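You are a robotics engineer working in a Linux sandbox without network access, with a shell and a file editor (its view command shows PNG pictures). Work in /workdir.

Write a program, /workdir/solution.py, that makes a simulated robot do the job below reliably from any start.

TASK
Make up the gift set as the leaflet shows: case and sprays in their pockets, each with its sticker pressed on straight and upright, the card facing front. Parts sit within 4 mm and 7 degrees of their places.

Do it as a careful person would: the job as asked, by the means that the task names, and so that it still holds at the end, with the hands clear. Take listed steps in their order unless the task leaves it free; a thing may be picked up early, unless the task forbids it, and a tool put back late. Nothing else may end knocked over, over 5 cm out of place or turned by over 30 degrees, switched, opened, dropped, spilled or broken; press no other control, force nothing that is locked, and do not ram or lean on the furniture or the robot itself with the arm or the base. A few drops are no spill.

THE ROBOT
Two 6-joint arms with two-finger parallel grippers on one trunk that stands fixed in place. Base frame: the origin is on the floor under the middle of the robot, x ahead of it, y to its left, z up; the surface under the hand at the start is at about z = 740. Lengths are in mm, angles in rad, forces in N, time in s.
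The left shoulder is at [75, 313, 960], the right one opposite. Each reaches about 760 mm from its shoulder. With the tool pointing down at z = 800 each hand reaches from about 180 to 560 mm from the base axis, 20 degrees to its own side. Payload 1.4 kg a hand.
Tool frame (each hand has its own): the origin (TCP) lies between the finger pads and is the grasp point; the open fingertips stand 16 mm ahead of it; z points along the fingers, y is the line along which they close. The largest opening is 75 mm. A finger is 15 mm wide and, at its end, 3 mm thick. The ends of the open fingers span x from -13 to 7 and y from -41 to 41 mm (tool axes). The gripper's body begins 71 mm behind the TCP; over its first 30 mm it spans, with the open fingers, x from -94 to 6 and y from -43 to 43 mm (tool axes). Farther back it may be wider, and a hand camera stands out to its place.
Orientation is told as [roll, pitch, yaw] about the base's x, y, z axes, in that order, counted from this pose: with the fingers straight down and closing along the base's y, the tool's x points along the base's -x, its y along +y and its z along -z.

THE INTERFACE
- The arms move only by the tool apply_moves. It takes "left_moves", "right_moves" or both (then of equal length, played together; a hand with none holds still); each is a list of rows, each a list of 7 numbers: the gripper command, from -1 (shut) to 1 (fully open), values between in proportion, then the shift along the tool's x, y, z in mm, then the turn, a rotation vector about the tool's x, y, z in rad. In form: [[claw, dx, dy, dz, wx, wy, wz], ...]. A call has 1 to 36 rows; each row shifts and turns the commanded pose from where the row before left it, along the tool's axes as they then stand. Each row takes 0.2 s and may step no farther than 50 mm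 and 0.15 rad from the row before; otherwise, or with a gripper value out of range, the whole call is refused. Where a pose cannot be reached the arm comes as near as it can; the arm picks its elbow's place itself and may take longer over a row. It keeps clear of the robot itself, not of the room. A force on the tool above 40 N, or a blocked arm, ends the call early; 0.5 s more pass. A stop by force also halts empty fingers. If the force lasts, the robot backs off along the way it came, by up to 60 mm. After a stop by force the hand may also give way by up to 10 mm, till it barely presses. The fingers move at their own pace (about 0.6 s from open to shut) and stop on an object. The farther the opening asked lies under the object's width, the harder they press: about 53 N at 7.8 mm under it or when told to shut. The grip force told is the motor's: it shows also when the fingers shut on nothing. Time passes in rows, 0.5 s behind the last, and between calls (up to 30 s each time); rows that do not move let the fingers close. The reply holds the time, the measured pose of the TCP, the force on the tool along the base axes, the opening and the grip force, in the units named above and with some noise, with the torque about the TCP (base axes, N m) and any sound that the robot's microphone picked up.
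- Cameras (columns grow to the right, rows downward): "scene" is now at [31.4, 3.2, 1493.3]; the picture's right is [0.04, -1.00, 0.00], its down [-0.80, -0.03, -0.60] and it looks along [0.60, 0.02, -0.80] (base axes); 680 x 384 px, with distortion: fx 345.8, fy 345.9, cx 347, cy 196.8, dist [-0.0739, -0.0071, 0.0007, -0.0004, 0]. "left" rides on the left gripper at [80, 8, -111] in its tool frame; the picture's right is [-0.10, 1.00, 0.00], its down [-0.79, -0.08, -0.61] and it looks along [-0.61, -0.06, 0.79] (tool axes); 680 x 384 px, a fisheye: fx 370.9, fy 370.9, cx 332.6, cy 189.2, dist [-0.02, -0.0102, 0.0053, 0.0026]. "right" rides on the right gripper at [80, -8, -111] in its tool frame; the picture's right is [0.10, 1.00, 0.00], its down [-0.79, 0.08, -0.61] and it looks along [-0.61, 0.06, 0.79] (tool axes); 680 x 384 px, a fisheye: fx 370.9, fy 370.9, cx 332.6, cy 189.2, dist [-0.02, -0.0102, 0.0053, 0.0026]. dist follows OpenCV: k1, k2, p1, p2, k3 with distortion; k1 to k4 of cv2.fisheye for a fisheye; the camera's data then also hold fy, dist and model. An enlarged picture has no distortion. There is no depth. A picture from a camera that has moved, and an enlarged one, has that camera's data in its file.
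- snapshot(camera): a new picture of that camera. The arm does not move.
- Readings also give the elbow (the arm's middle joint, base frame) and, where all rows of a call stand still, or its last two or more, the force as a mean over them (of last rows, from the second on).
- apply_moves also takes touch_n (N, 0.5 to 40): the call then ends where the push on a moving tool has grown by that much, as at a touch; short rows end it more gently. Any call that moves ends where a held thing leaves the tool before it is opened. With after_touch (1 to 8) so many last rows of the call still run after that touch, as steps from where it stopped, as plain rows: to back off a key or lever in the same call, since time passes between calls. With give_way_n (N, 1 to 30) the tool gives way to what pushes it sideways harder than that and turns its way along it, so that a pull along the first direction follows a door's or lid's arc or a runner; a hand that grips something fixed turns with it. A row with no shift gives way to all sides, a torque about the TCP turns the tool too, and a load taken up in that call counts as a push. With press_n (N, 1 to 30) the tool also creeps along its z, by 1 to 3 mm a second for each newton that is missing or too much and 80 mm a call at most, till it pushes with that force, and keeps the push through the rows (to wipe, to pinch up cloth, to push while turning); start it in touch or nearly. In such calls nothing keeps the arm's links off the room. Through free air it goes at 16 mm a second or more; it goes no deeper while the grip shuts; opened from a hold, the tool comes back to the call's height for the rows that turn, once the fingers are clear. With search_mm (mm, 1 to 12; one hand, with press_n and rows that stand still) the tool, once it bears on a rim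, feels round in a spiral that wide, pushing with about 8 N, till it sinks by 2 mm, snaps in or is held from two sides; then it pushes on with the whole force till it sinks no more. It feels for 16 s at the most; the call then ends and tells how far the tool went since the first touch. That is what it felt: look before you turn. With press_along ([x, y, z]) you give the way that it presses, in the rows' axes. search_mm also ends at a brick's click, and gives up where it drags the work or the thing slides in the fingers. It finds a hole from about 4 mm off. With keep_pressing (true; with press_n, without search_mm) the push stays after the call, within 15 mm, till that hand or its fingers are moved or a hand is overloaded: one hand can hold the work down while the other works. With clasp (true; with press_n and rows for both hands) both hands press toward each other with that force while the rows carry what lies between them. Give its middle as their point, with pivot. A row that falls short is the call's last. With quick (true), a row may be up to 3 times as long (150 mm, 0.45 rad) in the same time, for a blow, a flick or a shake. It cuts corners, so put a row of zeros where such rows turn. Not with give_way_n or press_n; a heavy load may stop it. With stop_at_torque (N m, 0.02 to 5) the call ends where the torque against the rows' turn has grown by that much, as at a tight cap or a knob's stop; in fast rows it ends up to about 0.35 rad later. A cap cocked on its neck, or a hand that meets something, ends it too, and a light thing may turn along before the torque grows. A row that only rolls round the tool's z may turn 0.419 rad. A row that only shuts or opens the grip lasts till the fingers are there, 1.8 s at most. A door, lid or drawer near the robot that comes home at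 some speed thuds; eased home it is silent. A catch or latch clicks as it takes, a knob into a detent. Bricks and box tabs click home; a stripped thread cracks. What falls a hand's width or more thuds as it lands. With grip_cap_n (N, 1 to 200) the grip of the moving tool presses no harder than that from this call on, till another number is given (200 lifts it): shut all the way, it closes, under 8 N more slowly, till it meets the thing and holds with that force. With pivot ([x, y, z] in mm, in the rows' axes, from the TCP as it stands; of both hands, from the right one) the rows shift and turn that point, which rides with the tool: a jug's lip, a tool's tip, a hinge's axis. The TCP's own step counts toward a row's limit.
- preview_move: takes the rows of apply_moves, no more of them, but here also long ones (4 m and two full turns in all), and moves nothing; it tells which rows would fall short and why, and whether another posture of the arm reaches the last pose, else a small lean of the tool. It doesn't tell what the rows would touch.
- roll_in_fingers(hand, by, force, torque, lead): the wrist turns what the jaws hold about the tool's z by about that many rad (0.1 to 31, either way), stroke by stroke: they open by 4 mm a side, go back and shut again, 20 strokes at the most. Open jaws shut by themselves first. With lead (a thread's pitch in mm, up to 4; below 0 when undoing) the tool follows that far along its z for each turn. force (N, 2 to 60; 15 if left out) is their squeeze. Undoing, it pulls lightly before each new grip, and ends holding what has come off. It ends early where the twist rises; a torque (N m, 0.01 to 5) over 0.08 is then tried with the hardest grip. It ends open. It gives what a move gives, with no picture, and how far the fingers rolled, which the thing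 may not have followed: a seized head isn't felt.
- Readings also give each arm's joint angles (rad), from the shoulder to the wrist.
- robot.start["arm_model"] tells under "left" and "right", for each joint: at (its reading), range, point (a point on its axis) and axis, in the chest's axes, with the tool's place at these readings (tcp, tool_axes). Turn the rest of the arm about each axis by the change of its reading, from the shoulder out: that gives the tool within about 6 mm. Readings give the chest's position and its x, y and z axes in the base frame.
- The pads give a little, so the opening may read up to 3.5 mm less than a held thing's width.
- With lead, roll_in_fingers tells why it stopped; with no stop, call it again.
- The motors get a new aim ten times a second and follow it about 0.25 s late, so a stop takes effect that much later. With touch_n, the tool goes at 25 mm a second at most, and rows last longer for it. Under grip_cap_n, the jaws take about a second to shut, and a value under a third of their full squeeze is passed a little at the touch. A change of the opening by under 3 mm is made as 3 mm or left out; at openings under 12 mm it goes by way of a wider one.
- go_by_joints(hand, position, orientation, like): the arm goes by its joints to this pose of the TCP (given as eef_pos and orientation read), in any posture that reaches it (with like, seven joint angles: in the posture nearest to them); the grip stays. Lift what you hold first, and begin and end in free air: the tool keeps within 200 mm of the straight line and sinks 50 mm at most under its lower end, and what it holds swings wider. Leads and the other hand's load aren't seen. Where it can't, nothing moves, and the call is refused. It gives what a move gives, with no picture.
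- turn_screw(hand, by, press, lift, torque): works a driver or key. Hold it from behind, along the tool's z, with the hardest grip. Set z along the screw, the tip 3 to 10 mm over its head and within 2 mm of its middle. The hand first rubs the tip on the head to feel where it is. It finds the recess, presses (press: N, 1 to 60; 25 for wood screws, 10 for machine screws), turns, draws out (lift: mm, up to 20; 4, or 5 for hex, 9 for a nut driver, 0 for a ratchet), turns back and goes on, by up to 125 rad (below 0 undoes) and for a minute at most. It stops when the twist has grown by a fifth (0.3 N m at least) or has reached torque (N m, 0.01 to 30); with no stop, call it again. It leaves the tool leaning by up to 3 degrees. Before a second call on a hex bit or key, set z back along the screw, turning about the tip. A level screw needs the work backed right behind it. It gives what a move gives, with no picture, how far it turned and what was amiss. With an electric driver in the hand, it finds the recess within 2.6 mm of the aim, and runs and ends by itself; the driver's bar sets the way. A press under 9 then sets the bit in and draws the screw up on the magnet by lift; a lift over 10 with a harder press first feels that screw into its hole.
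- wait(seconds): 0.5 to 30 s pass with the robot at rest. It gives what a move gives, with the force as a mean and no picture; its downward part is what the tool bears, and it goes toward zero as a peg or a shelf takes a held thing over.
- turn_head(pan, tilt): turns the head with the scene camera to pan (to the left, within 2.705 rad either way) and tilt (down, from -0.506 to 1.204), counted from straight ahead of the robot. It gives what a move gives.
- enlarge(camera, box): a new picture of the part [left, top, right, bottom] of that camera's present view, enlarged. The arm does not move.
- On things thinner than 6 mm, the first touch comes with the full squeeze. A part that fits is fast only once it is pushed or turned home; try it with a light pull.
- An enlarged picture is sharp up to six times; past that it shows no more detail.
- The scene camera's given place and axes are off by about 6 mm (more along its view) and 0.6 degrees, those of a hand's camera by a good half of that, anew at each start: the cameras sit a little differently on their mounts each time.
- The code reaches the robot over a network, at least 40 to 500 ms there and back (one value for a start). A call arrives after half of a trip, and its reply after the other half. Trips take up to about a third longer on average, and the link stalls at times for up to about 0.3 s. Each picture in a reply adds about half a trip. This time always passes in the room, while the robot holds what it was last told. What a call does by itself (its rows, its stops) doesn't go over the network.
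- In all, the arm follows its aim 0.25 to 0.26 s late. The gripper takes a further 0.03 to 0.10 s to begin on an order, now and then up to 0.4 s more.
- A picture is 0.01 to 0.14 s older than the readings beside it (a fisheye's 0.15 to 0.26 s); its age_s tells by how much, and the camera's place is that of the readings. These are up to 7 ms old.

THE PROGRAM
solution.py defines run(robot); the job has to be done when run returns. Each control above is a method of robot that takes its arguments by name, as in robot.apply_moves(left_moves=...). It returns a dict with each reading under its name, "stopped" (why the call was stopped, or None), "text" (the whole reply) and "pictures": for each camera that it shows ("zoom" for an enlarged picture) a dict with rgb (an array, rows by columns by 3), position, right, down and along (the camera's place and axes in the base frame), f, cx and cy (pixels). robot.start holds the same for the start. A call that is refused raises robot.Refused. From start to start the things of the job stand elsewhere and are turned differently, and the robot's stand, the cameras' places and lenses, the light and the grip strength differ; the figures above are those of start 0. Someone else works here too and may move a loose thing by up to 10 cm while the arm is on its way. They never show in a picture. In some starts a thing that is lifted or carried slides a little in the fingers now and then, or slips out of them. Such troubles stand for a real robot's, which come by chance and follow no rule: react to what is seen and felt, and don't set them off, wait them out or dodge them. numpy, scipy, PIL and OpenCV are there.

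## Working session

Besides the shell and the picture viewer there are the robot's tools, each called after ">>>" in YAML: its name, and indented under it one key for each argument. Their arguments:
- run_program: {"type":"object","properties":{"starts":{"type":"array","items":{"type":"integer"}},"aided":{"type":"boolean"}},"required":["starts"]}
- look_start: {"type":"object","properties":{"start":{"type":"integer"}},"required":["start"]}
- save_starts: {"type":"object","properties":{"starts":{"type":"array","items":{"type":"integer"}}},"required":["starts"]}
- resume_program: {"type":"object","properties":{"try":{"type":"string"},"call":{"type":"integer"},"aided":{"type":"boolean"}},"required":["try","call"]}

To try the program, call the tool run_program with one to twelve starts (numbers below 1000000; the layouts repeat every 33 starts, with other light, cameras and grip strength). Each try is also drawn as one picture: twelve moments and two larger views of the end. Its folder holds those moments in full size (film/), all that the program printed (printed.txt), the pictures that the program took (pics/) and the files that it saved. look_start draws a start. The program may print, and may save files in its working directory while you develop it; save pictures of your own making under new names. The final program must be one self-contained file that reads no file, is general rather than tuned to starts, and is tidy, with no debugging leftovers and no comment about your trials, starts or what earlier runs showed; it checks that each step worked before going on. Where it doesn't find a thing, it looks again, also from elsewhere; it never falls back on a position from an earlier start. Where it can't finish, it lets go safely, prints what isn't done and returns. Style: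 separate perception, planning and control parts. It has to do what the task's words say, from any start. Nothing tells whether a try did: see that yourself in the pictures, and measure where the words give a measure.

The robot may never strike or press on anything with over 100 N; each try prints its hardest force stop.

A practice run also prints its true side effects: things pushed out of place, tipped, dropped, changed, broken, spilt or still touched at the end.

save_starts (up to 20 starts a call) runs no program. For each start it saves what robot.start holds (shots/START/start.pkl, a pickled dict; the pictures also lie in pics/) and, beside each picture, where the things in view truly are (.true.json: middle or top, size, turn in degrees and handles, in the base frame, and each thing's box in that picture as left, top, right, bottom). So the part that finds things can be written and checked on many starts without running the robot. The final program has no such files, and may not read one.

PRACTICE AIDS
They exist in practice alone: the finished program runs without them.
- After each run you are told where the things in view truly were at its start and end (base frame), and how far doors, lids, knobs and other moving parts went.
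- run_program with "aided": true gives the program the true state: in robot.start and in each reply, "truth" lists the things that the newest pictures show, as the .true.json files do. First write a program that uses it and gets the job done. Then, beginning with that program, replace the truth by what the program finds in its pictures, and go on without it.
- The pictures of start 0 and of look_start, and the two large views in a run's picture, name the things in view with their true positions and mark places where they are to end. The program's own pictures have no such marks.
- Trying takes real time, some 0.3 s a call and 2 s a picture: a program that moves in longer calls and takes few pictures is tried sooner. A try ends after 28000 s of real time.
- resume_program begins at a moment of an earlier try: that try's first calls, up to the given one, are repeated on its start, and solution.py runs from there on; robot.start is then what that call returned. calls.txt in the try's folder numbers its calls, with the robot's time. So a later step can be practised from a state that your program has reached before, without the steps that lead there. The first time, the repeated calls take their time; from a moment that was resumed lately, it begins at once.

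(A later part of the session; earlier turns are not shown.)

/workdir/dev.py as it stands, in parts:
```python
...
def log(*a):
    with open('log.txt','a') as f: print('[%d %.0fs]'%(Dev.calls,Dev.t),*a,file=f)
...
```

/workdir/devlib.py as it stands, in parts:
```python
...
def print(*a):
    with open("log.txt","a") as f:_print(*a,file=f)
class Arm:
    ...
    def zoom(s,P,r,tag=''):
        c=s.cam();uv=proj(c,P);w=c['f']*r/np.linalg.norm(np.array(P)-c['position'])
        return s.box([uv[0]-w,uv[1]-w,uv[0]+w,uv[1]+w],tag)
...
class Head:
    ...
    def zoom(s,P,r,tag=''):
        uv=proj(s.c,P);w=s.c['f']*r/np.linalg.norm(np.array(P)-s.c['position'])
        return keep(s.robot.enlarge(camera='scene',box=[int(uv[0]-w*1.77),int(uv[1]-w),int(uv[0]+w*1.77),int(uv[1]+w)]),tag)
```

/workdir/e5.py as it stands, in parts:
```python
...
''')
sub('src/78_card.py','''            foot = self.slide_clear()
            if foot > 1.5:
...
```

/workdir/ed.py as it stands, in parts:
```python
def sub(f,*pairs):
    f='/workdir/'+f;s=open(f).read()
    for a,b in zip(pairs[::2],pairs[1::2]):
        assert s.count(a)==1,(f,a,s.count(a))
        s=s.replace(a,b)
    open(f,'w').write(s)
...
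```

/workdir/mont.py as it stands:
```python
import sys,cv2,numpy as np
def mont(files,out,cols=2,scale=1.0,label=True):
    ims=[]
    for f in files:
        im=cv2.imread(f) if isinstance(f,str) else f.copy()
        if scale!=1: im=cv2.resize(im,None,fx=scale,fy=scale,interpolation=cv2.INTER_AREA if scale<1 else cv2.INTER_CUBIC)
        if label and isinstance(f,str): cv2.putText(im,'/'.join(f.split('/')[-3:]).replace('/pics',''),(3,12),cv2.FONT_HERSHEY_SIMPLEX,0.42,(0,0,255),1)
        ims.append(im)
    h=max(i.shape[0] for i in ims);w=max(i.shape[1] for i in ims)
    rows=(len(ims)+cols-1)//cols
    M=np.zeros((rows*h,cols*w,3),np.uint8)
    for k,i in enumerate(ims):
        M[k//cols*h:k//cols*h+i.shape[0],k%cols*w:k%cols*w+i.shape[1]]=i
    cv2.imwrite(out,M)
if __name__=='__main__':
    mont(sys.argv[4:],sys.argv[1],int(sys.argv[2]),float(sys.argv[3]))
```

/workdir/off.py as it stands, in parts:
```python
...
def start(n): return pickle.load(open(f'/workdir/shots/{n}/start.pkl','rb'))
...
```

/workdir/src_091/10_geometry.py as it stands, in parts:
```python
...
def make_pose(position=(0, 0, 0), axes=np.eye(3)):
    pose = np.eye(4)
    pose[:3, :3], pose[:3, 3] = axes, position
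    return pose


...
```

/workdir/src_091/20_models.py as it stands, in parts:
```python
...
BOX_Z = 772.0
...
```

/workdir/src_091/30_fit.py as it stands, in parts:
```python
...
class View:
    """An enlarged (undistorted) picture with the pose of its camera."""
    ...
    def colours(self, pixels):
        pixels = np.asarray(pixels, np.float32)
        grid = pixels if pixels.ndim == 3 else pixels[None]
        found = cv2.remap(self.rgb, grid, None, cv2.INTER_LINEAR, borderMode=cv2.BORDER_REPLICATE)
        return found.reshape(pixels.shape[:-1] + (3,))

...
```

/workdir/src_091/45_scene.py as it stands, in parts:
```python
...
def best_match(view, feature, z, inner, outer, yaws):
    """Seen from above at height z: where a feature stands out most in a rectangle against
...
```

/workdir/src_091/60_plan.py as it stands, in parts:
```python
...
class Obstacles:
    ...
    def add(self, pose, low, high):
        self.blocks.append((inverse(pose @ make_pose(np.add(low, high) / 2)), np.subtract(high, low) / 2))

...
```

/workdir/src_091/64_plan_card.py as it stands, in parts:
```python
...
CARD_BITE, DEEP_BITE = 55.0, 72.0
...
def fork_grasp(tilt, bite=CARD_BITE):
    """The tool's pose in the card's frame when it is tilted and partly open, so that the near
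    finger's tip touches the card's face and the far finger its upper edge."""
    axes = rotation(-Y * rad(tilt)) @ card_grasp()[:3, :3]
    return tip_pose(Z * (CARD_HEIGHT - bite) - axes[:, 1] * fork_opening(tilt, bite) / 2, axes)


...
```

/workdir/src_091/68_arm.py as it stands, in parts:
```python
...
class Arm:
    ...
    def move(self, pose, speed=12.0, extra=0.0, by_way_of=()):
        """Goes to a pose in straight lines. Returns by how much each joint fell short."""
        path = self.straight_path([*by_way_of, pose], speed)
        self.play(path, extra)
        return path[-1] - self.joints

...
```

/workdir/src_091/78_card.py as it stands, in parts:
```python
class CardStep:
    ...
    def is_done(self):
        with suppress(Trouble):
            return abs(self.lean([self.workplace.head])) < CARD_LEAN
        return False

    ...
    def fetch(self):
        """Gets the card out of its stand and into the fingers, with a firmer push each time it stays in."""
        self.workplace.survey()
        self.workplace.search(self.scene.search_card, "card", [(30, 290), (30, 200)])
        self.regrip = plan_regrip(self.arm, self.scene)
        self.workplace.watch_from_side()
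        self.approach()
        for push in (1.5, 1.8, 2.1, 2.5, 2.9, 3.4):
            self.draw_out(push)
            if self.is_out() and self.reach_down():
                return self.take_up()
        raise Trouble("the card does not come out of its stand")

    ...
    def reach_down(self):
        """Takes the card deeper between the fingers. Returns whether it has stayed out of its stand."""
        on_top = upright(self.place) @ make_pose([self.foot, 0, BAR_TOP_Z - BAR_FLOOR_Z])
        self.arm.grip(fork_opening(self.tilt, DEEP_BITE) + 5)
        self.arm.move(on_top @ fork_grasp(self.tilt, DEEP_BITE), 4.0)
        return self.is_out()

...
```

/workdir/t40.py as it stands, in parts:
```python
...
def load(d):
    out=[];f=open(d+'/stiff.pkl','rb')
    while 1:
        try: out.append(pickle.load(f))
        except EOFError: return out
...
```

```bash
cd /workdir && cat src/45_scene.py
```

```text
# ---------------------------------------------------------------------------
# Perception: finding the things
# ---------------------------------------------------------------------------

WORK_LOW, WORK_HIGH = np.array([240.0, -560.0]), np.array([710.0, 620.0])
WORK_AREA = cuboid((330, -480, MAT_Z), (690, 520, MAT_Z))
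MAP_STEP = 2.0


def best_match(view, feature, z, inner, outer, yaws):
    """Seen from above at height z: where a feature stands out most in a rectangle against
    a frame around it. Returns that pose and by how much it stands out."""
    grid = lattice(*(np.arange(low, high, MAP_STEP) for low, high in zip(WORK_LOW, WORK_HIGH)), [z])[:, :, 0]
    pixels = view.project(grid)
    seen = view.shows(pixels)
    values = feature(view.colours(pixels))
    values = np.where(seen, values, np.median(values[seen]) if seen.any() else 0).astype(np.float32)
    span = np.arange(-int(norm(outer) / 2 / MAP_STEP), int(norm(outer) / 2 / MAP_STEP) + 1) * MAP_STEP
    offsets = lattice(span, span, [0])[:, :, 0, :2]
    best = (np.eye(4), -np.inf)
    for yaw in rad(yaws):
        local = 2 * np.abs(offsets @ rotation(Z * yaw)[:2, :2])
        inside = np.all(local <= inner, -1)
        frame = np.all(local <= outer, -1) & np.any(local > (np.array(inner) + outer) / 2, -1)
        scores = cv2.filter2D(values, -1, (inside / inside.sum() - frame / frame.sum()).astype(np.float32))
        place = np.unravel_index(np.argmax(scores), scores.shape)
        if scores[place] > best[1]:
            best = (flat_pose(grid[place], yaw), float(scores[place]))
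    return best


class Scene:
    """Where the things are, as last seen."""

    def __init__(self, head):
        self.head = head
        self.box = None
        self.card = None
        self.places = {}

    def pocket(self, part):
        """The pose of a part that sits in its pocket."""
        return self.box @ make_pose([POCKET_X, part.pocket, part.size[2] / 2 - part.depth])

    def slot(self):
        """The pose of the card in its slot."""
        return self.box @ make_pose([SLOT_X, 0, -SLOT_DEPTH])

    def is_seated(self, part):
        """Whether a part was in its pocket, the right way round, when it was last seen."""
        if part.name not in self.places:
            return False
        twist = difference(self.places[part.name], self.pocket(part))
        return bool(np.all(np.abs(twist) < [3.0, 2.5, 3.0, rad(7), rad(3), rad(3)]))

    def covers(self, middle, size, point, margin=0.0):
        """Whether a rectangle, given in the box's frame, lies under a point."""
        return bool(np.all(np.abs(transform(inverse(self.box), point)[:2] - middle) < np.array(size) / 2 + margin))

    def ground(self, point):
        """The height of what lies under a point."""
        if self.covers((0, 0), BOX_SIZE, point):
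            return BOX_Z
        return MAT_Z if self.covers(MAT_MIDDLE, MAT_SIZE, point) else TABLE_Z

    def box_outline(self):
        return transform(self.box, BOX_PIECES[0].corners)

    def outline(self, part, pose=None):
        """The corners of the block around a part, where it lies or at another pose."""
        return transform(self.places[part.name] if pose is None else pose, cuboid(*part_blocks(part)[0]))

    def find_box(self):
        """Finds the box with the head's camera, and sets that camera right by it."""
        wide = self.head.look(WORK_AREA, 0)
        guess, contrast = best_match(wide, lambda colours: np.log(colours[..., 2] + 10), BOX_Z,
                                     (150, 228), (210, 290), np.arange(-40, 41, 5))
        view = self.head.look(transform(guess, BOX_PIECES[0].corners), 25)
        self.hide_card(view)
        fit = fit_outline([view], BOX_PIECES, guess, freedom_of((8, 8, 8), (0.7, 0.7, 3)))
        if contrast < 0.25 or not trusted(fit, 0.7):
            return False
        seated = [part for part in PARTS if self.is_seated(part)]
        before, self.box = self.box, flat_pose([*fit.pose[:2, 3], BOX_Z], yaw_of(fit.pose))
        for part in seated:
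            self.places[part.name] = self.box @ inverse(before) @ self.places[part.name]
        view.pose = self.head.pose = self.box @ inverse(fit.pose) @ self.head.pose
        self.head.balance(view, self.box)
        return True

    def align_head(self):
        """Sets the head's camera right by the box, which is taken to be where it was."""
        view = self.head.look(self.box_outline(), 25)
        self.hide_card(view)
        for part in PARTS:
            if part.name in self.places:
                view.hide(self.outline(part))
        fit = fit_outline([view], BOX_PIECES, self.box, freedom_of((2, 2, 0.3), (0.05, 0.05, 0.7)))
        if trusted(fit, 0.7):
            self.head.pose = self.box @ inverse(fit.pose) @ self.head.pose
        return trusted(fit, 0.7)

    def sight_box(self, camera, view, *in_the_way):
        """Sets a hand's calibration right by the box in one of its pictures."""
        hidden = list(view.hidden)
        for body in [*in_the_way, *(self.outline(part) for part in PARTS if part.name in self.places)]:
            view.hide(body)
        found = camera.fit_landmark(view, BOX_PIECES, self.box)
        if found:
            camera.balance(view, self.box)
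        view.hidden = hidden
        return found

    def hide_card(self, view):
        if self.card is not None:
            view.hide(transform(self.card, cuboid((-10, -CARD_WIDTH / 2, 0), (10, CARD_WIDTH / 2, CARD_HEIGHT))))

    def over_box(self, pose):
        return self.covers((0, 0), BOX_SIZE, pose[:3, 3], 25)

    def hide_nearer(self, view, point):
        """Marks the parts that lie between the camera and a point as being in the way."""
        for part in PARTS:
            if part.name in self.places:
                if norm(self.places[part.name][:2, 3] - view.eye[:2]) < norm(point[:2] - view.eye[:2]) - 25:
                    view.hide(self.outline(part))

    def fit_part(self, part, views, pose, shift=5.0, turn=5.0):
        """Fits a lying part. On the box it may lie at any height and askew."""
        if self.over_box(pose):
            return fit_outline(views, part.pieces, pose, freedom_of((shift, shift, 4), (2, 4, turn)), floor=BOX_Z + 1)
        return fit_outline(views, part.pieces, pose, freedom_of((shift, shift, 2), (1, 1.5, turn)))

    def confirm_seated(self, part):
        """Looks with the head's camera whether a part sits in its pocket, and where exactly."""
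        pocket = self.pocket(part)
        view = self.head.look(self.outline(part, pocket), 20)
        fit = fit_outline([view], part.pieces, pocket, freedom_of((2, 1.5, 0.3), (0.5, 0.3, 1.5)), floor=BOX_Z + 1)
        return self.accept(part, fit) and self.is_seated(part)

    def refit_seated(self, part, view):
        """Follows a part as it shifts in its pocket."""
        freedom = freedom_of((1, 1.5, 0), (0, 0, 1))
        self.accept(part, fit_outline([view], part.pieces, self.places[part.name], freedom, floor=BOX_Z + 1))

    def orient_case(self, view):
        """Tells the case's ends apart in a view of its right side. The dark seam under its lid is
        broken by the latch in the middle of that side, and by two hinges on the other."""
        def seam(places):
            wall = lattice(places, [-CASE.size[1] / 2], np.arange(-1, 9, 0.25))[:, 0]
            shades = brightness(view.colours(view.project(transform(self.places[CASE.name], wall))))
            return np.median((np.minimum(shades[:, :-12], shades[:, 12:]) - shades[:, 6:-6]).max(1))

        if seam([-4, -2, 0, 2, 4]) > 0.12 + 1.5 * seam([-32, -28, -24, 24, 28, 32]):
            self.places[CASE.name] = self.places[CASE.name] @ flat_pose([0, 0, 0], np.pi)

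    def orient_spray(self, part, view):
        """Tells whether a spray has rolled over: then a view of its right side lacks the wire of its key ring."""
        angles = rad(np.arange(160, 381, 10))
        circles = np.multiply.outer(RING_RADIUS + np.array([-2.5, 0, 2.5]), np.column_stack(
            [np.cos(angles), np.sin(angles), np.zeros(len(angles))]))

        def wire_share(middle):
            inner, wire, outer = np.log(view.colours(view.project(transform(place, middle + circles))) + 10)
            return np.mean(ramp(np.sum((wire - inner) * (wire - outer), 1), 0.01, 0.05))

        place, steps = self.places[part.name], np.arange(-3.75, 4, 0.75)
        if max(map(wire_share, RING_MIDDLE + lattice(steps, steps, [0]).reshape(-1, 3))) < 0.45:
            self.places[part.name] = place @ rolled(-90)

    def guess_part(self, part, view):
        """Poses to try for a part, from its colour in a picture."""
        lift, z = part.size[2] / 2, MAT_Z
        for _ in range(2):
            if part is CASE:
                pose, contrast = best_match(view, yellow, z + lift, (108, 52), (140, 84), np.arange(-90, 90, 10))
            else:
                pose, contrast = best_match(view, part.colour, z + lift, (16, 16), (56, 56), [0])
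            z = self.ground(pose[:3, 3])
        if contrast < 0.3:
            return []
        if part is CASE:
            return [pose]
        return [flat_pose(pose[:3, 3], yaw) @ make_pose([-23, 0, 0]) for yaw in rad(np.arange(0, 360, 24))]

    def search_part(self, part, camera, area=WORK_AREA):
        """Searches an area for a part. Returns whether it was found."""
        self.places.pop(part.name, None)
        wide = camera.look(area, 0)
        guesses = self.guess_part(part, wide)
        if not guesses:
            return False
        view = camera.look(np.vstack([self.outline(part, guess) for guess in guesses]), 15)
        fit = max((self.fit_part(part, [view], guess, 5.0, 10.0) for guess in guesses), key=attrgetter("support"))
        return self.accept(part, self.fit_part(part, [view], self.levelled(part, fit.pose), 3.0, 3.0))

    def levelled(self, part, pose):
        """The pose of a part that lies flat at this place, unless it is on the box."""
        if self.over_box(pose):
            return pose
        middle = transform(pose, [part.balance, 0, 0])
        return flat_pose([*pose[:2, 3], self.ground(middle) + part.size[2] / 2], yaw_of(pose))

    def accept(self, thing, fit):
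        """Notes a thing's fitted pose if it can be trusted. Returns whether it can."""
        if trusted(fit):
            self.places[thing.name] = fit.pose
        return trusted(fit)

    def search_sticker(self, sticker, camera, area=WORK_AREA):
        """Searches an area for a sticker on the peel block. Returns whether it was found."""
        inner = np.array(sticker.size) - 4
        guess, contrast = best_match(camera.look(area, 0), sticker.colour, LINER_Z, inner, inner + 24, [-15, 0, 15])
        if contrast < 0.2:
            return False
        view = camera.look(transform(guess, sticker.pieces[0].corners), 25)
        fit = fit_outline([view], sticker.pieces, guess, freedom_of((4, 4, 0.3), (0.2, 0.2, 8)), 1.0)
        return self.accept(sticker, fit)

    def sticker_place(self, sticker):
        """The pose of a sticker that is on its part."""
        part = self.places[sticker.part.name]
        return upright(part) @ make_pose([sticker.middle, 0, sticker.part.size[2] / 2])

    def fit_laid_sticker(self, sticker, views):
        """By how much a sticker on its part is off its place, or None if it is not seen there."""
        place = self.sticker_place(sticker)
        for spread in (1.0, 3.0):
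            freedom = freedom_of((3 * spread, 3 * spread, 0.5), (0.5, 1, 4 * spread))
            fit = fit_outline(views, sticker.pieces, place, freedom, 1.0)
            if trusted(fit, 0.5):
                return difference(fit.pose, place) * [1, 1, 0, 0, 0, 1]
        return None

    def fit_standing_card(self, view, pose, freedom):
        view.hide(transform(upright(pose), cuboid((-14, -95, -4), (14, 95, 20))))
        return fit_outline([view], CARD_PIECES, pose, freedom)

    def search_card(self, camera, area=WORK_AREA):
        """Searches an area for the card in its stand. Returns whether it was found."""
        wide = camera.look(area + [0, 0, 50], 0)
        for part in PARTS:
            if part.name in self.places:
                wide.hide(self.outline(part))
        border_z = BAR_FLOOR_Z + CARD_HEIGHT - 6
        guess, contrast = best_match(wide, yellow, border_z, (8, 150), (36, 190), np.arange(-20, 21, 4))
        if contrast < 0.2:
            return False
        guess[2, 3] = BAR_FLOOR_Z
        view = camera.look(transform(guess, CARD_PIECES[0].corners), 20)
        fit = self.fit_standing_card(view, guess, freedom_of((6, 6, 0.3), (0.2, 3, 2)))
        if trusted(fit):
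            self.card = fit.pose
        return trusted(fit)

    def refit_card(self, view, pose):
        """The standing card's pose as a hand's camera sees it."""
        fit = self.fit_standing_card(view, pose, freedom_of((4, 4, 3), (1, 1.5, 1.5)))
        return fit.pose if trusted(fit) else pose

    def card_foot(self, view):
        """How far behind the slot of its stand the card bears on the bar: where its yellow border begins,
        or at the bar's back edge if its top is bare. 0 if the card's border is down in the slot."""
        steps = np.arange(-8, 26, 0.25)
        top = lattice(steps, np.arange(-55, 56, 5), [BAR_TOP_Z - BAR_FLOOR_Z])[:, :, 0]
        colours = view.colours(view.project(transform(upright(self.card), top)))
        border = yellow(colours) > 0.5
        shown = border.sum(0) >= 12
        if shown.mean() > 0.6:
            return min(float(np.median(steps[border.argmax(0)][shown])), BAR_BACK)
        wood, behind = np.median(coolness(colours[steps < -4])), coolness(colours[np.abs(steps - 6) < 2])
        return BAR_BACK if np.mean(np.abs(behind - wood) < 0.13) > 0.8 else 0.0

    def card_lean(self, views):
        """By how many degrees the card leans away from the robot in its slot, or None if it is not seen in there."""
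        fit = fit_outline(views, CARD_PIECES, self.slot(), freedom_of((1, 1, 4), (1.5, 3, 0.5)), floor=BOX_Z + 1)
        off = difference(fit.pose, self.slot())
        if trusted(fit, 0.7) and off[2] < 3.5 and np.all(np.abs(off) < [4, 4, 6, *rad([3, 7, 3])]):
            return float(np.degrees(off[4]))
        return None
```

```bash
cd /workdir/runs/092_start25 && ls; ls film; cd pics && python3 ../../../mont.py /workdir/m.png 2 1 443_zoom.png 451_zoom.png 467_zoom.png 484_zoom.png
```

```text
calls.txt
film
film.png
pics
printed.txt
solution.py
00_0s.png
01_31s.png
02_56s.png
03_99s.png
04_132s.png
05_216s.png
06_267s.png
07_375s.png
08_469s.png
09_656s.png
10_772s.png
11_893s.png
```

View /workdir/m.png

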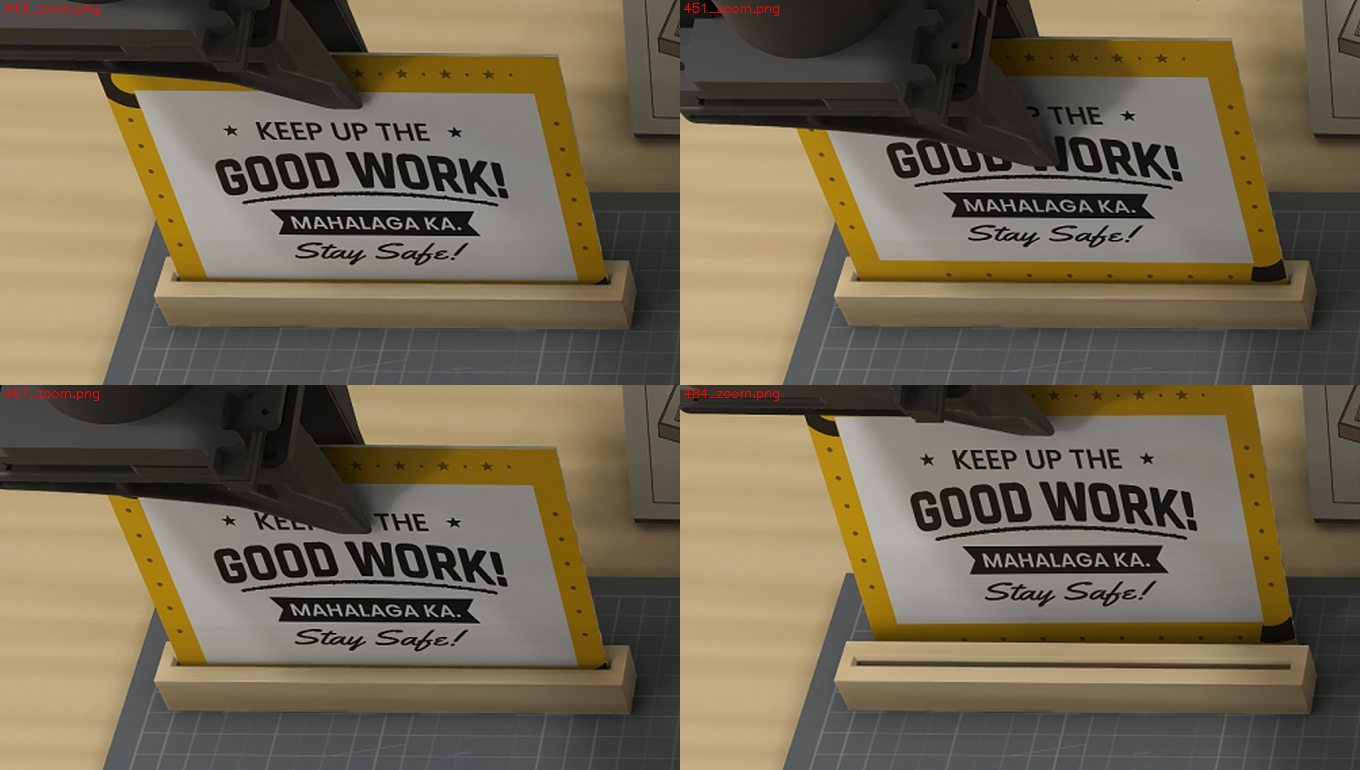

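```bash
cd /workdir && grep -B1 -A0 go_by_joints runs/092_start25/calls.txt | tr '\n' ';' | sed 's/--;/\n/g' | awk -F';' 'NF>3' ; cat > solution.py <<'E'
def run(robot):
    print(robot.start.get('stopped'))
    print(robot.start['text'])
E
```

```text
160 253.4 s apply_moves;161 254.3 s go_by_joints;162 258.9 s apply_moves;163 259.9 s go_by_joints;
416 791.2 s apply_moves;417 792.1 s go_by_joints;418 793.0 s go_by_joints;
424 802.5 s apply_moves;425 803.5 s go_by_joints;426 804.4 s go_by_joints;
432 814.5 s apply_moves;433 815.4 s go_by_joints;434 816.4 s go_by_joints;
437 821.8 s apply_moves;438 822.7 s go_by_joints;439 823.6 s go_by_joints;
442 835.9 s apply_moves;443 836.8 s go_by_joints;444 841.3 s apply_moves;445 842.3 s go_by_joints;
```

>>> resume_program:
  try: "092_start25"
  call: 437
  aided: true

```text
start 25: the program ran to its end; ended at 822 s after 0 calls; force stops 1, the hardest at 40 N; side effects: gift card is still touched; picture: runs/094_start25/film.png
truly, at the start (base frame, mm): yellow mask case middle [490.0, 192.0, 759.0], turned -88.0 degrees; pink pocket spray middle [509.0, 371.0, 765.0], turned 84.0 degrees; blue pocket spray middle [496.0, 269.0, 765.0], turned -86.0 degrees; navy sticker middle [556.0, -260.0, 814.0], turned -90.0 degrees; green sticker middle [543.0, -320.0, 814.0], turned -90.0 degrees; orange sticker middle [543.0, -200.0, 814.0], turned -90.0 degrees; yellow greeting card middle [628.0, 290.0, 811.0], turned -90.0 degrees; gift box middle [500.0, 5.0, 760.0], turned -90.0 degrees; gift set board middle [545.0, 5.0, 753.0], turned -90.0 degrees; sticker peel block middle [572.0, -260.0, 781.0], turned -90.0 degrees
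truly, at the end (base frame, mm): yellow mask case middle [489.0, 6.0, 774.0], turned -90.0 degrees; pink pocket spray middle [487.0, 80.0, 777.0], turned -90.0 degrees; blue pocket spray middle [488.0, -85.0, 777.0], turned -90.0 degrees; navy sticker middle [489.0, 5.0, 785.0], turned -90.0 degrees; green sticker middle [467.0, 86.0, 794.0], turned -90.0 degrees; orange sticker middle [466.0, -78.0, 794.0], turned -90.0 degrees; yellow greeting card middle [627.0, 291.0, 804.0], turned -90.0 degrees; sticker peel block middle [570.0, -260.0, 781.0], turned -90.0 degrees; gift box middle [500.0, 5.0, 760.0], turned -90.0 degrees; gift set board middle [545.0, 5.0, 753.0], turned -90.0 degrees; gift set leaflet middle [817.0, 4.0, 873.0], turned -91.0 degrees
stopped in row 13 (left hand): the force on the tool passed its limit at 40 N (the readings are from after the stop); the commanded pose is now the measured one
time_s: 821.8
left_eef_pos: [646.9, 286.5, 807.9]
left_orientation: [-0.243, -0.015, 1.647]
left_ft_force: [12.4, 0.0, -0.7]
left_ft_torque: [0.02, 0.07, 0.0]
left_finger_gap: 26.5
left_finger_force: 0.1
left_joint angles: [-0.045, 1.306, 0.0, 0.454, 1.14, 1.593, 1.597]
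left_elbow: [334.9, 312.2, 1029.0]
right_eef_pos: [456.3, -207.1, 902.5]
right_orientation: [-0.002, -0.789, 1.47]
right_ft_force: [0.0, 0.4, 0.4]
right_ft_torque: [0.03, 0.01, -0.01]
right_finger_gap: 74.5
right_finger_force: 0.0
right_joint angles: [0.016, 0.459, 0.0, 1.642, 0.92, 0.789, -1.403]
right_elbow: [197.0, -298.1, 1197.1]
left joints allow a turn about the tool's z of: [0.0, -0.349]
chest position: [0.1, -0.0, 960.1]
chest axes: [[1.0, 0.0, 0.0], [0.0, 1.0, 0.0], [0.0, 0.0, 1.0]]
head pan, tilt: [0.0, 0.948]
stops so far: 1, the hardest at 40 N
stopped in row 13 (left hand): the force on the tool passed its limit at 40 N (the readings are from after the stop); the commanded pose is now the measured one
```

```bash
cd /workdir && ls runs/094_start25 runs/094_start25/film; python3 -c "
from PIL import Image
im=Image.open('runs/094_start25/film.png');print(im.size)
w,h=im.size
im.crop((0,int(h*0.55),w,h)).save('m.png')"; cat src/25_kinematics.py
```

```text
runs/094_start25:
calls.txt
film
film.png
printed.txt
solution.py

runs/094_start25/film:
00_0s.png
01_25s.png
02_61s.png
03_92s.png
04_120s.png
05_197s.png
06_253s.png
07_355s.png
08_444s.png
09_558s.png
10_772s.png
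11_822s.png
(1280, 1000)
# ---------------------------------------------------------------------------
# What is known beforehand: the arms' kinematics, and what their readings miss
# ---------------------------------------------------------------------------

class Chain:
    """The kinematics of one arm."""

    USED = [0, 1, 3, 4, 5, 6]
    POSTURES = [[0.0, 0.7, 1.7, 0.7, 1.57, 0.0], [0.4, 1.0, 1.5, 0.0, 1.57, 1.5], [0.4, 1.0, 1.5, 0.0, 1.57, -1.5]]
    LEAST_ELBOW = 0.35

    def __init__(self, model, chest):
        self.home = np.array(model["at"])[self.USED]
        self.low, self.high = np.array(model["range"])[self.USED].T
        self.low[2] = max(self.low[2], self.LEAST_ELBOW)
        self.points = np.array(model["point"])[self.USED] + chest
        self.axes = np.array([unit(axis) for axis in np.array(model["axis"])[self.USED]])
        axes = Rotation.from_matrix(np.array(model["tool_axes"]).T).as_matrix()
        self.tool = make_pose(np.array(model["tcp"]) + chest, axes)

    def frames(self, joints):
        """The tool's pose, and a point and the direction of each joint's axis."""
        turned, shift = np.eye(3), np.zeros(3)
        points, axes = np.empty((6, 3)), np.empty((6, 3))
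        for i, angle in enumerate(joints - self.home):
            points[i], axes[i] = turned @ self.points[i] + shift, turned @ self.axes[i]
            turned = turned @ rotation(self.axes[i] * angle)
            shift = points[i] - turned @ self.points[i]
        return make_pose(shift, turned) @ self.tool, points, axes

    def pose(self, joints):
        return self.frames(joints)[0]

    def jacobian(self, joints, point=None):
        pose, points, axes = self.frames(joints)
        return np.vstack([np.cross(axes, (pose[:3, 3] if point is None else point) - points).T, axes.T])

    def follow(self, pose, joints, rounds=40):
        """The joint angles for a pose, found from nearby ones, and the miss in mm."""
        weights = np.array([1, 1, 1, 200, 200, 200.0])
        for _ in range(rounds):
            now, points, axes = self.frames(joints)
            turn = cv2.Rodrigues(pose[:3, :3] @ now[:3, :3].T)[0].ravel()
            miss = np.concatenate([pose[:3, 3] - now[:3, 3], turn]) * weights
            if norm(miss) < 0.03:
                break
            jacobian = np.vstack([np.cross(axes, now[:3, 3] - points).T, axes.T]) * weights[:, None]
            step = np.linalg.solve(jacobian.T @ jacobian + 25 * np.eye(6), jacobian.T @ miss)
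            joints = np.clip(joints + step * min(1, 0.4 / np.abs(step).max()), self.low, self.high)
        return joints, norm(miss)

    def solve(self, pose):
        """The joint angles for a pose, or None if it is out of reach."""
        for posture in self.POSTURES:
            joints, miss = self.follow(pose, np.array(posture), 25)
            if miss < 0.5:
                return joints
        return None

    def leeway(self, joints):
        """How far the joint that is nearest to a stop is from it."""
        return min((joints - self.low).min(), (self.high - joints).min())

    def loads(self, joints):
        """The torque of the arm's own weight on each joint, less its usual value (N m)."""
        pose, points, axes = self.frames(joints)
        places = np.vstack([points[2:], transform(pose, [-35, 0, -85])])
        masses = np.array([1.3, 0.65, 0.4, 0.4, 0.7])
        torques = [axes[i] @ np.cross(masses[max(i - 1, 0):] @ (places[max(i - 1, 0):] - points[i]), -Z)
                   for i in range(6)]
        return np.array(torques) * 0.00981 - [0, 9.0, 5.8, 0.8, 0, 0]


class Calibration:
    """A Kalman filter for how the true arm differs from its readings: by an offset, a play
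    and a sag in each joint, a rest that changes as the joint moves, and a shift of the whole."""

    PLAY, REST, SHIFT = slice(6, 12), slice(18, 24), slice(24, 27)
    USUAL_PLAY = np.array([3.6, 1.0, 1.0, 1.3, 2.3, 2.3]) * 1e-3
    USUAL_SAG = np.array([0.0, 0.7, 0.7, 7.0, 7.0, 0.0]) * 1e-3
    OFFSET_SPREAD = np.array([13.0, 13.0, 13.0, 38.0, 38.0, 38.0]) * 1e-3
    PLAY_SPREAD = np.array([0.5, 0.4, 0.4, 0.6, 0.5, 0.8]) * 1e-3
    SAG_SPREAD = np.array([0.1, 0.7, 1.5, 4.0, 8.0, 0.1]) * 1e-3
    REST_SPREAD = np.array([2.5, 2.0, 2.5, 4.0, 4.0, 4.0]) * 1e-3
    SHIFT_SPREAD = np.array([13.0, 7.0, 1.0])

    def __init__(self, chain):
        self.chain = chain
        self.state = np.concatenate([np.zeros(6), self.USUAL_PLAY, self.USUAL_SAG, np.zeros(9)])
        spread = np.concatenate([self.OFFSET_SPREAD, self.PLAY_SPREAD, self.SAG_SPREAD,
                                 self.REST_SPREAD, self.SHIFT_SPREAD])
        self.covariance = np.diag(spread ** 2)
        self.flank = np.zeros(6)

    def moved(self, change):
        """Takes in a move of the joints, which takes up their play and renews the rest."""
        self.flank = np.clip(self.flank + change / np.maximum(self.state[self.PLAY], 1e-3), -1, 1)
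        kept = np.ones(27)
        kept[self.REST] = np.exp(-np.maximum(np.abs(change) - 0.001, 0) / 0.4)
        self.state *= kept
        self.covariance *= np.outer(kept, kept)
        self.covariance[self.REST, self.REST] += np.diag((1 - kept[self.REST] ** 2) * self.REST_SPREAD ** 2)

    def effects(self, joints, flank):
        """The matrix that turns the state into joint errors."""
        return np.hstack([np.eye(6), -np.diag(flank), np.diag(self.chain.loads(joints)), np.eye(6), np.zeros((6, 3))])

    def true_joints(self, joints):
        return joints + self.effects(joints, self.flank) @ self.state

    def pose(self, joints):
        """The tool's true pose at these readings."""
        return shifted(self.chain.pose(self.true_joints(joints)), self.state[self.SHIFT])

    def reach(self, pose):
        """The readings at which the tool has about this pose, or None if it is out of reach."""
        goal = self.chain.solve(shifted(pose, -self.state[self.SHIFT]))
        return None if goal is None else goal - self.effects(goal, np.zeros(6)) @ self.state

    def joints_for(self, pose, joints):
        """The readings at which the tool truly has the pose, coming from the given ones."""
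        now = self.true_joints(joints)
        pose = shifted(pose, -self.state[self.SHIFT])
        goal, miss = self.chain.follow(pose, now)
        if miss > 3:
            goal = self.chain.solve(pose)
        if goal is None:
            raise Trouble("a pose is out of reach")
        flank = np.where(np.abs(goal - now) > 0.0015, np.sign(goal - now), self.flank)
        return goal - self.effects(goal, flank) @ self.state

    def sensitivity(self, joints, point):
        """How the state moves the hand, as a twist about the point."""
        point = point - self.state[self.SHIFT]
        matrix = self.chain.jacobian(self.true_joints(joints), point) @ self.effects(joints, self.flank)
        matrix[:3, self.SHIFT] = np.eye(3)
        return matrix

    def doubt(self, joints, point):
        """The covariance of the hand's pose, as a twist about the point."""
        matrix = self.sensitivity(joints, point)
        return matrix @ self.covariance @ matrix.T + np.diag([0.2] * 3 + [0.002] * 3) ** 2

    def correct(self, joints, point, twist, covariance):
        """Takes in a fit that began from `doubt` and found the hand off by this twist."""
        doubt = self.doubt(joints, point)
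        gain = self.covariance @ self.sensitivity(joints, point).T @ np.linalg.inv(doubt)
        self.state += gain @ twist
        self.covariance -= gain @ (doubt - covariance) @ gain.T
```

View /workdir/m.png

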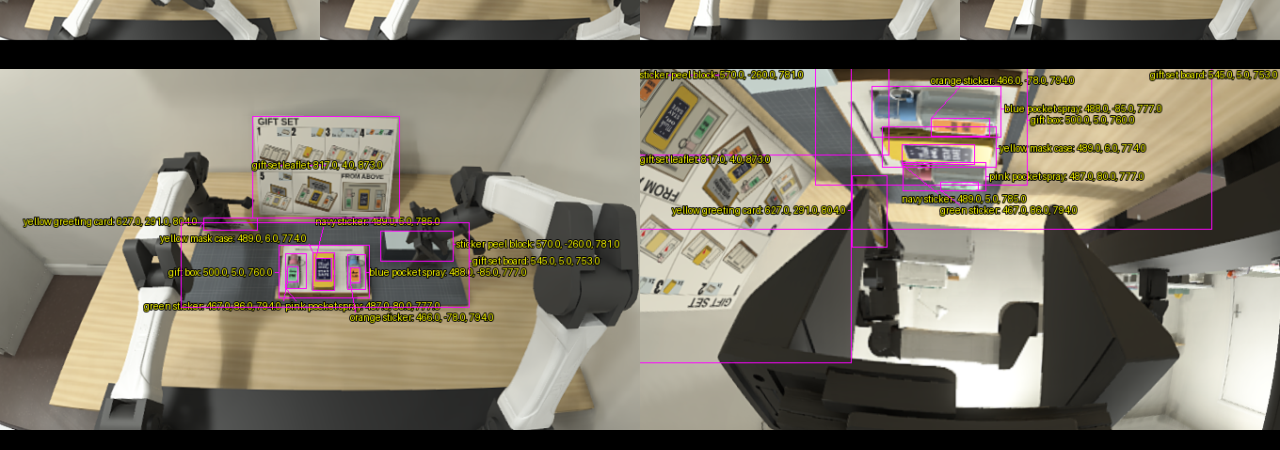

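```bash
cd /workdir && python3 - <<'E'
from ed import *
sub('src/78_card.py', "for push in (1.5, 1.8, 2.1, 2.5, 2.9, 3.4):", "for push in (1.5, 1.8, 2.1, 2.5):",
"""        self.arm.move(on_top @ fork_grasp(self.tilt, DEEP_BITE), 4.0)
""", """        with suppress(Trouble):
            self.arm.move(on_top @ fork_grasp(self.tilt, DEEP_BITE), 4.0)
""")
E
sh build.sh; cat refit.py; ls runs/093_start25/cp_*; cat runs/092_start28/calls.txt | tail -12; cat src/35_things.py | head -70
```

```text
# refit.py: re-runs saved fits with the present source
import sys,glob,pickle,re
import numpy as np
for f in sorted(glob.glob('/workdir/src/*.py')): exec(open(f).read())
np.set_printoptions(precision=1,suppress=True,linewidth=200)
def rundir(r): return sorted(glob.glob(f'/workdir/runs/{r}*'))[0]
def lview(run,n,pose=None,hid=None):
    d=pickle.load(open(f'{run}/v{n:03d}.pkl','rb'));d['rgb']=cv2.imread(f'{run}/v{n:03d}.png')[...,::-1]
    v=View(d,d['pose'] if pose is None else pose,d['gains']);v.raw=np.ascontiguousarray(d['rgb'][...,::-1]);v.truth=d['truth'];v.n=n;v.hidden=hid or [];return v
def lfit(run,k):
    d=pickle.load(open(f'{run}/f{k:03d}.pkl','rb'));d['V']=[lview(run,*v) for v in d['views']];return d
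def fits(run,pat):
    return [int(m.group(1)) for m in (re.search(r' fit (\d+) (%s) '%pat,l) for l in open(run+'/log.txt')) if m]
def tp(v,name):
    t=[x for k,x in v.truth.items() if name in k]
    if not t: return None
    t=t[0];return flat_pose(t['centre'],rad(t['yaw']+90))@make_pose([0,7.5*('spray' in t['name']),0])
def tw(e): return '%s %s'%(e[:3].round(1),np.degrees(e[3:]).round(1))
from mont import mont
def hitsim(v,pieces,pose,sp=2.,floor=-np.inf):
    im=v.raw.copy()
    for pc,(P,N) in zip(pieces,outline_samples(v,pieces,pose,sp)):
        s=v.shows(v.project(P))&(P[:,2]>floor)
        if not s.any(): continue
        P,N=P[s],N[s];N=N*v.grain(P);U=v.project(P);o,st=edge_candidates(v,U,N,4,pc.test,3)
        for u,n,oo,ss in zip(U,N,o,st):
            h=(ss*np.exp(-.5*oo**2)).max()
            cv2.circle(im,tuple(int(x) for x in u*8),14,(0,255,0) if h>.25 else (0,0,255) if ss.max()<.25 else (255,0,255),-1,cv2.LINE_AA,3)
    return im
class _U(pickle.Unpickler):
    def persistent_load(s,i): return None if i=='robot' else (PARTS+STICKERS)[int(i[2:])] if i[0]=='T' else globals()[i[2:]]
    def find_class(s,m,n): return globals()[n] if n in globals() and not m.startswith(('numpy','scipy','builtins','copyreg')) else super().find_class(m,n)
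def cp(r,name): return _U(open(rundir(r)+'/cp_%s.pkl'%name,'rb')).load()[1]
runs/093_start25/cp_blue.pkl
runs/093_start25/cp_card.pkl
runs/093_start25/cp_green_st.pkl
runs/093_start25/cp_navy_st.pkl
runs/093_start25/cp_orange_st.pkl
runs/093_start25/cp_pink.pkl
runs/093_start25/cp_yellow.pkl
22 16.4 s enlarge
23 16.8 s enlarge
24 17.0 s enlarge
25 17.8 s enlarge
26 21.8 s apply_moves
27 21.9 s enlarge
28 24.2 s apply_moves
29 24.3 s enlarge
30 26.4 s apply_moves
31 26.5 s enlarge
32 31.0 s apply_moves
33 31.8 s go_by_joints
# ---------------------------------------------------------------------------
# Perception: how the things look (colours are balanced on the box's white top)
# ---------------------------------------------------------------------------

def redness(colours):
    return np.log((colours[..., 0] + 10) / (colours[..., 1] + 10))


def blueness(colours):
    return np.log((colours[..., 2] + 10) / (colours[..., 1] + 10))


def coolness(colours):
    return blueness(colours) - redness(colours)


def brightness(colours):
    return np.log(colours.mean(-1) + 10)


def yellow(colours):
    return ramp(-blueness(colours), 0.4, 0.6) * ramp(redness(colours), 0.4, 0.33) * ramp(redness(colours), -0.05, 0.05)


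def pink(colours):
    return ramp(redness(colours), 0.06, 0.36) * ramp(blueness(colours), -0.08, 0.0)


def blue(colours):
    return ramp(coolness(colours), 0.2, 0.5) * ramp(redness(colours), -0.06, -0.12)


def green(colours):
    return ramp(-redness(colours), 0.15, 0.35) * ramp(-blueness(colours), 0.0, 0.1)


def orange(colours):
    """In bright light the camera cuts off its red, so that it looks yellow."""
    reddish = np.maximum(ramp(redness(colours), 0.25, 0.37), 0.7 * ramp(colours[..., 0], 195, 215))
    return reddish * ramp(-blueness(colours), 0.3, 0.5)


def navy(colours):
    return ramp(blueness(colours), 0.11, 0.2) * ramp(redness(colours), -0.1, -0.05) * ramp(redness(colours), 0.2, 0.1)


def edge_of(colour, step=0.3):
    """A test for edges with more of a colour inside than outside."""
    return lambda inside, outside: ramp(colour(inside) - colour(outside), step / 4, step)


def box_rim(inside, outside):
    return (ramp(inside[..., 2] / (outside[..., 2] + 5), 1.25, 1.6) * ramp(coolness(inside), -0.5, -0.35)
            * (0.55 + 0.45 * ramp(coolness(inside) - coolness(outside), 0.05, 0.2)))


def box_slot(inside, outside):
    return 0.5 * ramp(outside[..., 2] / (inside[..., 2] + 5), 1.0, 1.15) * ramp(coolness(inside), -0.45, -0.3)


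def clear_plastic(inside, outside):
    lighter = ramp(brightness(inside) - brightness(outside), 0.02, 0.15)
    cooler = ramp(coolness(inside) - coolness(outside), 0.005, 0.045) * ramp(coolness(inside), 0.0, 0.03)
    return np.maximum(lighter, 0.8 * cooler)


def tinted_plastic(colour):
    tint = edge_of(colour, 0.12)
    return lambda inside, outside: np.maximum(tint(inside, outside), 0.7 * clear_plastic(inside, outside))
```

```bash
cd /workdir && python3 - <<'E'
import glob,json,re,collections
L=collections.defaultdict(set)
for f in glob.glob('shots/*/pics/*scene.true.json')+glob.glob('shots/*/*scene.true.json'):
    n=int(f.split('/')[1]);d=json.load(open(f))
    d=d if isinstance(d,list) else d.get('things',d)
    b=[t for t in d if t['name']=='gift box']
    if b: L[n%33].add(tuple(b[0]['centre'][:2]))
print(sorted(L.items()))
E
for n in $(seq 20 31); do python3 - <<E
import json,glob
f=sorted(glob.glob('/workdir/runs/092_start$n/pics/*.png'))[:1]
print($n,end=' ')
E
done; ls shots | head -3; ls shots/$(ls shots | head -1) shots/$(ls shots | head -1)/pics
```

```text
[(1, {(500.0, -45.0)}), (3, {(500.0, 5.0)}), (5, {(500.0, -45.0)}), (6, {(500.0, -45.0)}), (8, {(500.0, 5.0)}), (10, {(500.0, 55.0)}), (13, {(500.0, 5.0)}), (14, {(500.0, 55.0)}), (16, {(500.0, -45.0)}), (17, {(500.0, 5.0)}), (19, {(500.0, 55.0)})]
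20 21 22 23 24 25 26 27 28 29 30 31 0
1
10
shots/0:
pics
start.pkl

shots/0/pics:
000_left.json
000_left.png
000_left.true.json
000_right.json
000_right.png
000_right.true.json
000_scene.json
000_scene.png
000_scene.true.json
```

```bash
cd /workdir && python3 - <<'E'
import glob,json,re,collections,pickle
L=collections.defaultdict(set)
for f in glob.glob('shots/*/pics/*.true.json'):
    n=int(f.split('/')[1]);d=json.load(open(f))
    d=d if isinstance(d,list) else d.get('things',d)
    for t in d:
        if 'navy' in t['name']: L[n%33].add((t['centre'][0],t['centre'][1]+260))
print(sorted(L.items()))
E
cat > box_of.py <<'E'
import sys,json,cv2
from refit import *
for n in range(20,32):
    d='/workdir/runs/092_start%d/pics'%n
    fs=sorted(glob.glob(d+'/*zoom.json'))
    for f in fs:
        j=json.load(open(f))
        if j['position'][2]>1400:
            im=cv2.imread(f[:-4]+'png')[...,::-1];j['rgb']=im
            v=View(j,make_pose(j['position'],np.array([j['right'],j['down'],j['along']]).T))
            g,c=best_match(v,lambda colours: np.log(colours[..., 2] + 10), BOX_Z,(150, 228), (210, 290),[0]);print(n,g[:2,3],round(c,2));break
E
python3 box_of.py
```

```text
[(0, {(556.0, 0.0)}), (1, {(556.0, -50.0)}), (2, {(556.0, 50.0)}), (3, {(556.0, 0.0)}), (4, {(556.0, 0.0)}), (5, {(556.0, -50.0)}), (6, {(556.0, -50.0)}), (7, {(556.0, 0.0)}), (8, {(556.0, 0.0)}), (9, {(556.0, 0.0)}), (10, {(556.0, 50.0)}), (11, {(556.0, 0.0)}), (12, {(556.0, 0.0)}), (13, {(556.0, 0.0)}), (14, {(556.0, 50.0)}), (15, {(556.0, 0.0)}), (16, {(556.0, -50.0)}), (17, {(556.0, 0.0)}), (18, {(556.0, 0.0)}), (19, {(556.0, 50.0)})]
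20 [508.   6.] 0.8
21 [502.  58.] 0.84
22 [510.  70.] 0.84
23 [520.  70.] 0.87
24 [516.   6.] 0.83
25 [510.  20.] 0.85
26 [514. -36.] 0.78
27 [512.  28.] 0.84
28 [510. 122.] 0.89
29 [506.  62.] 0.8
30 [500.  20.] 0.79
31 [514. -40.] 0.8
```

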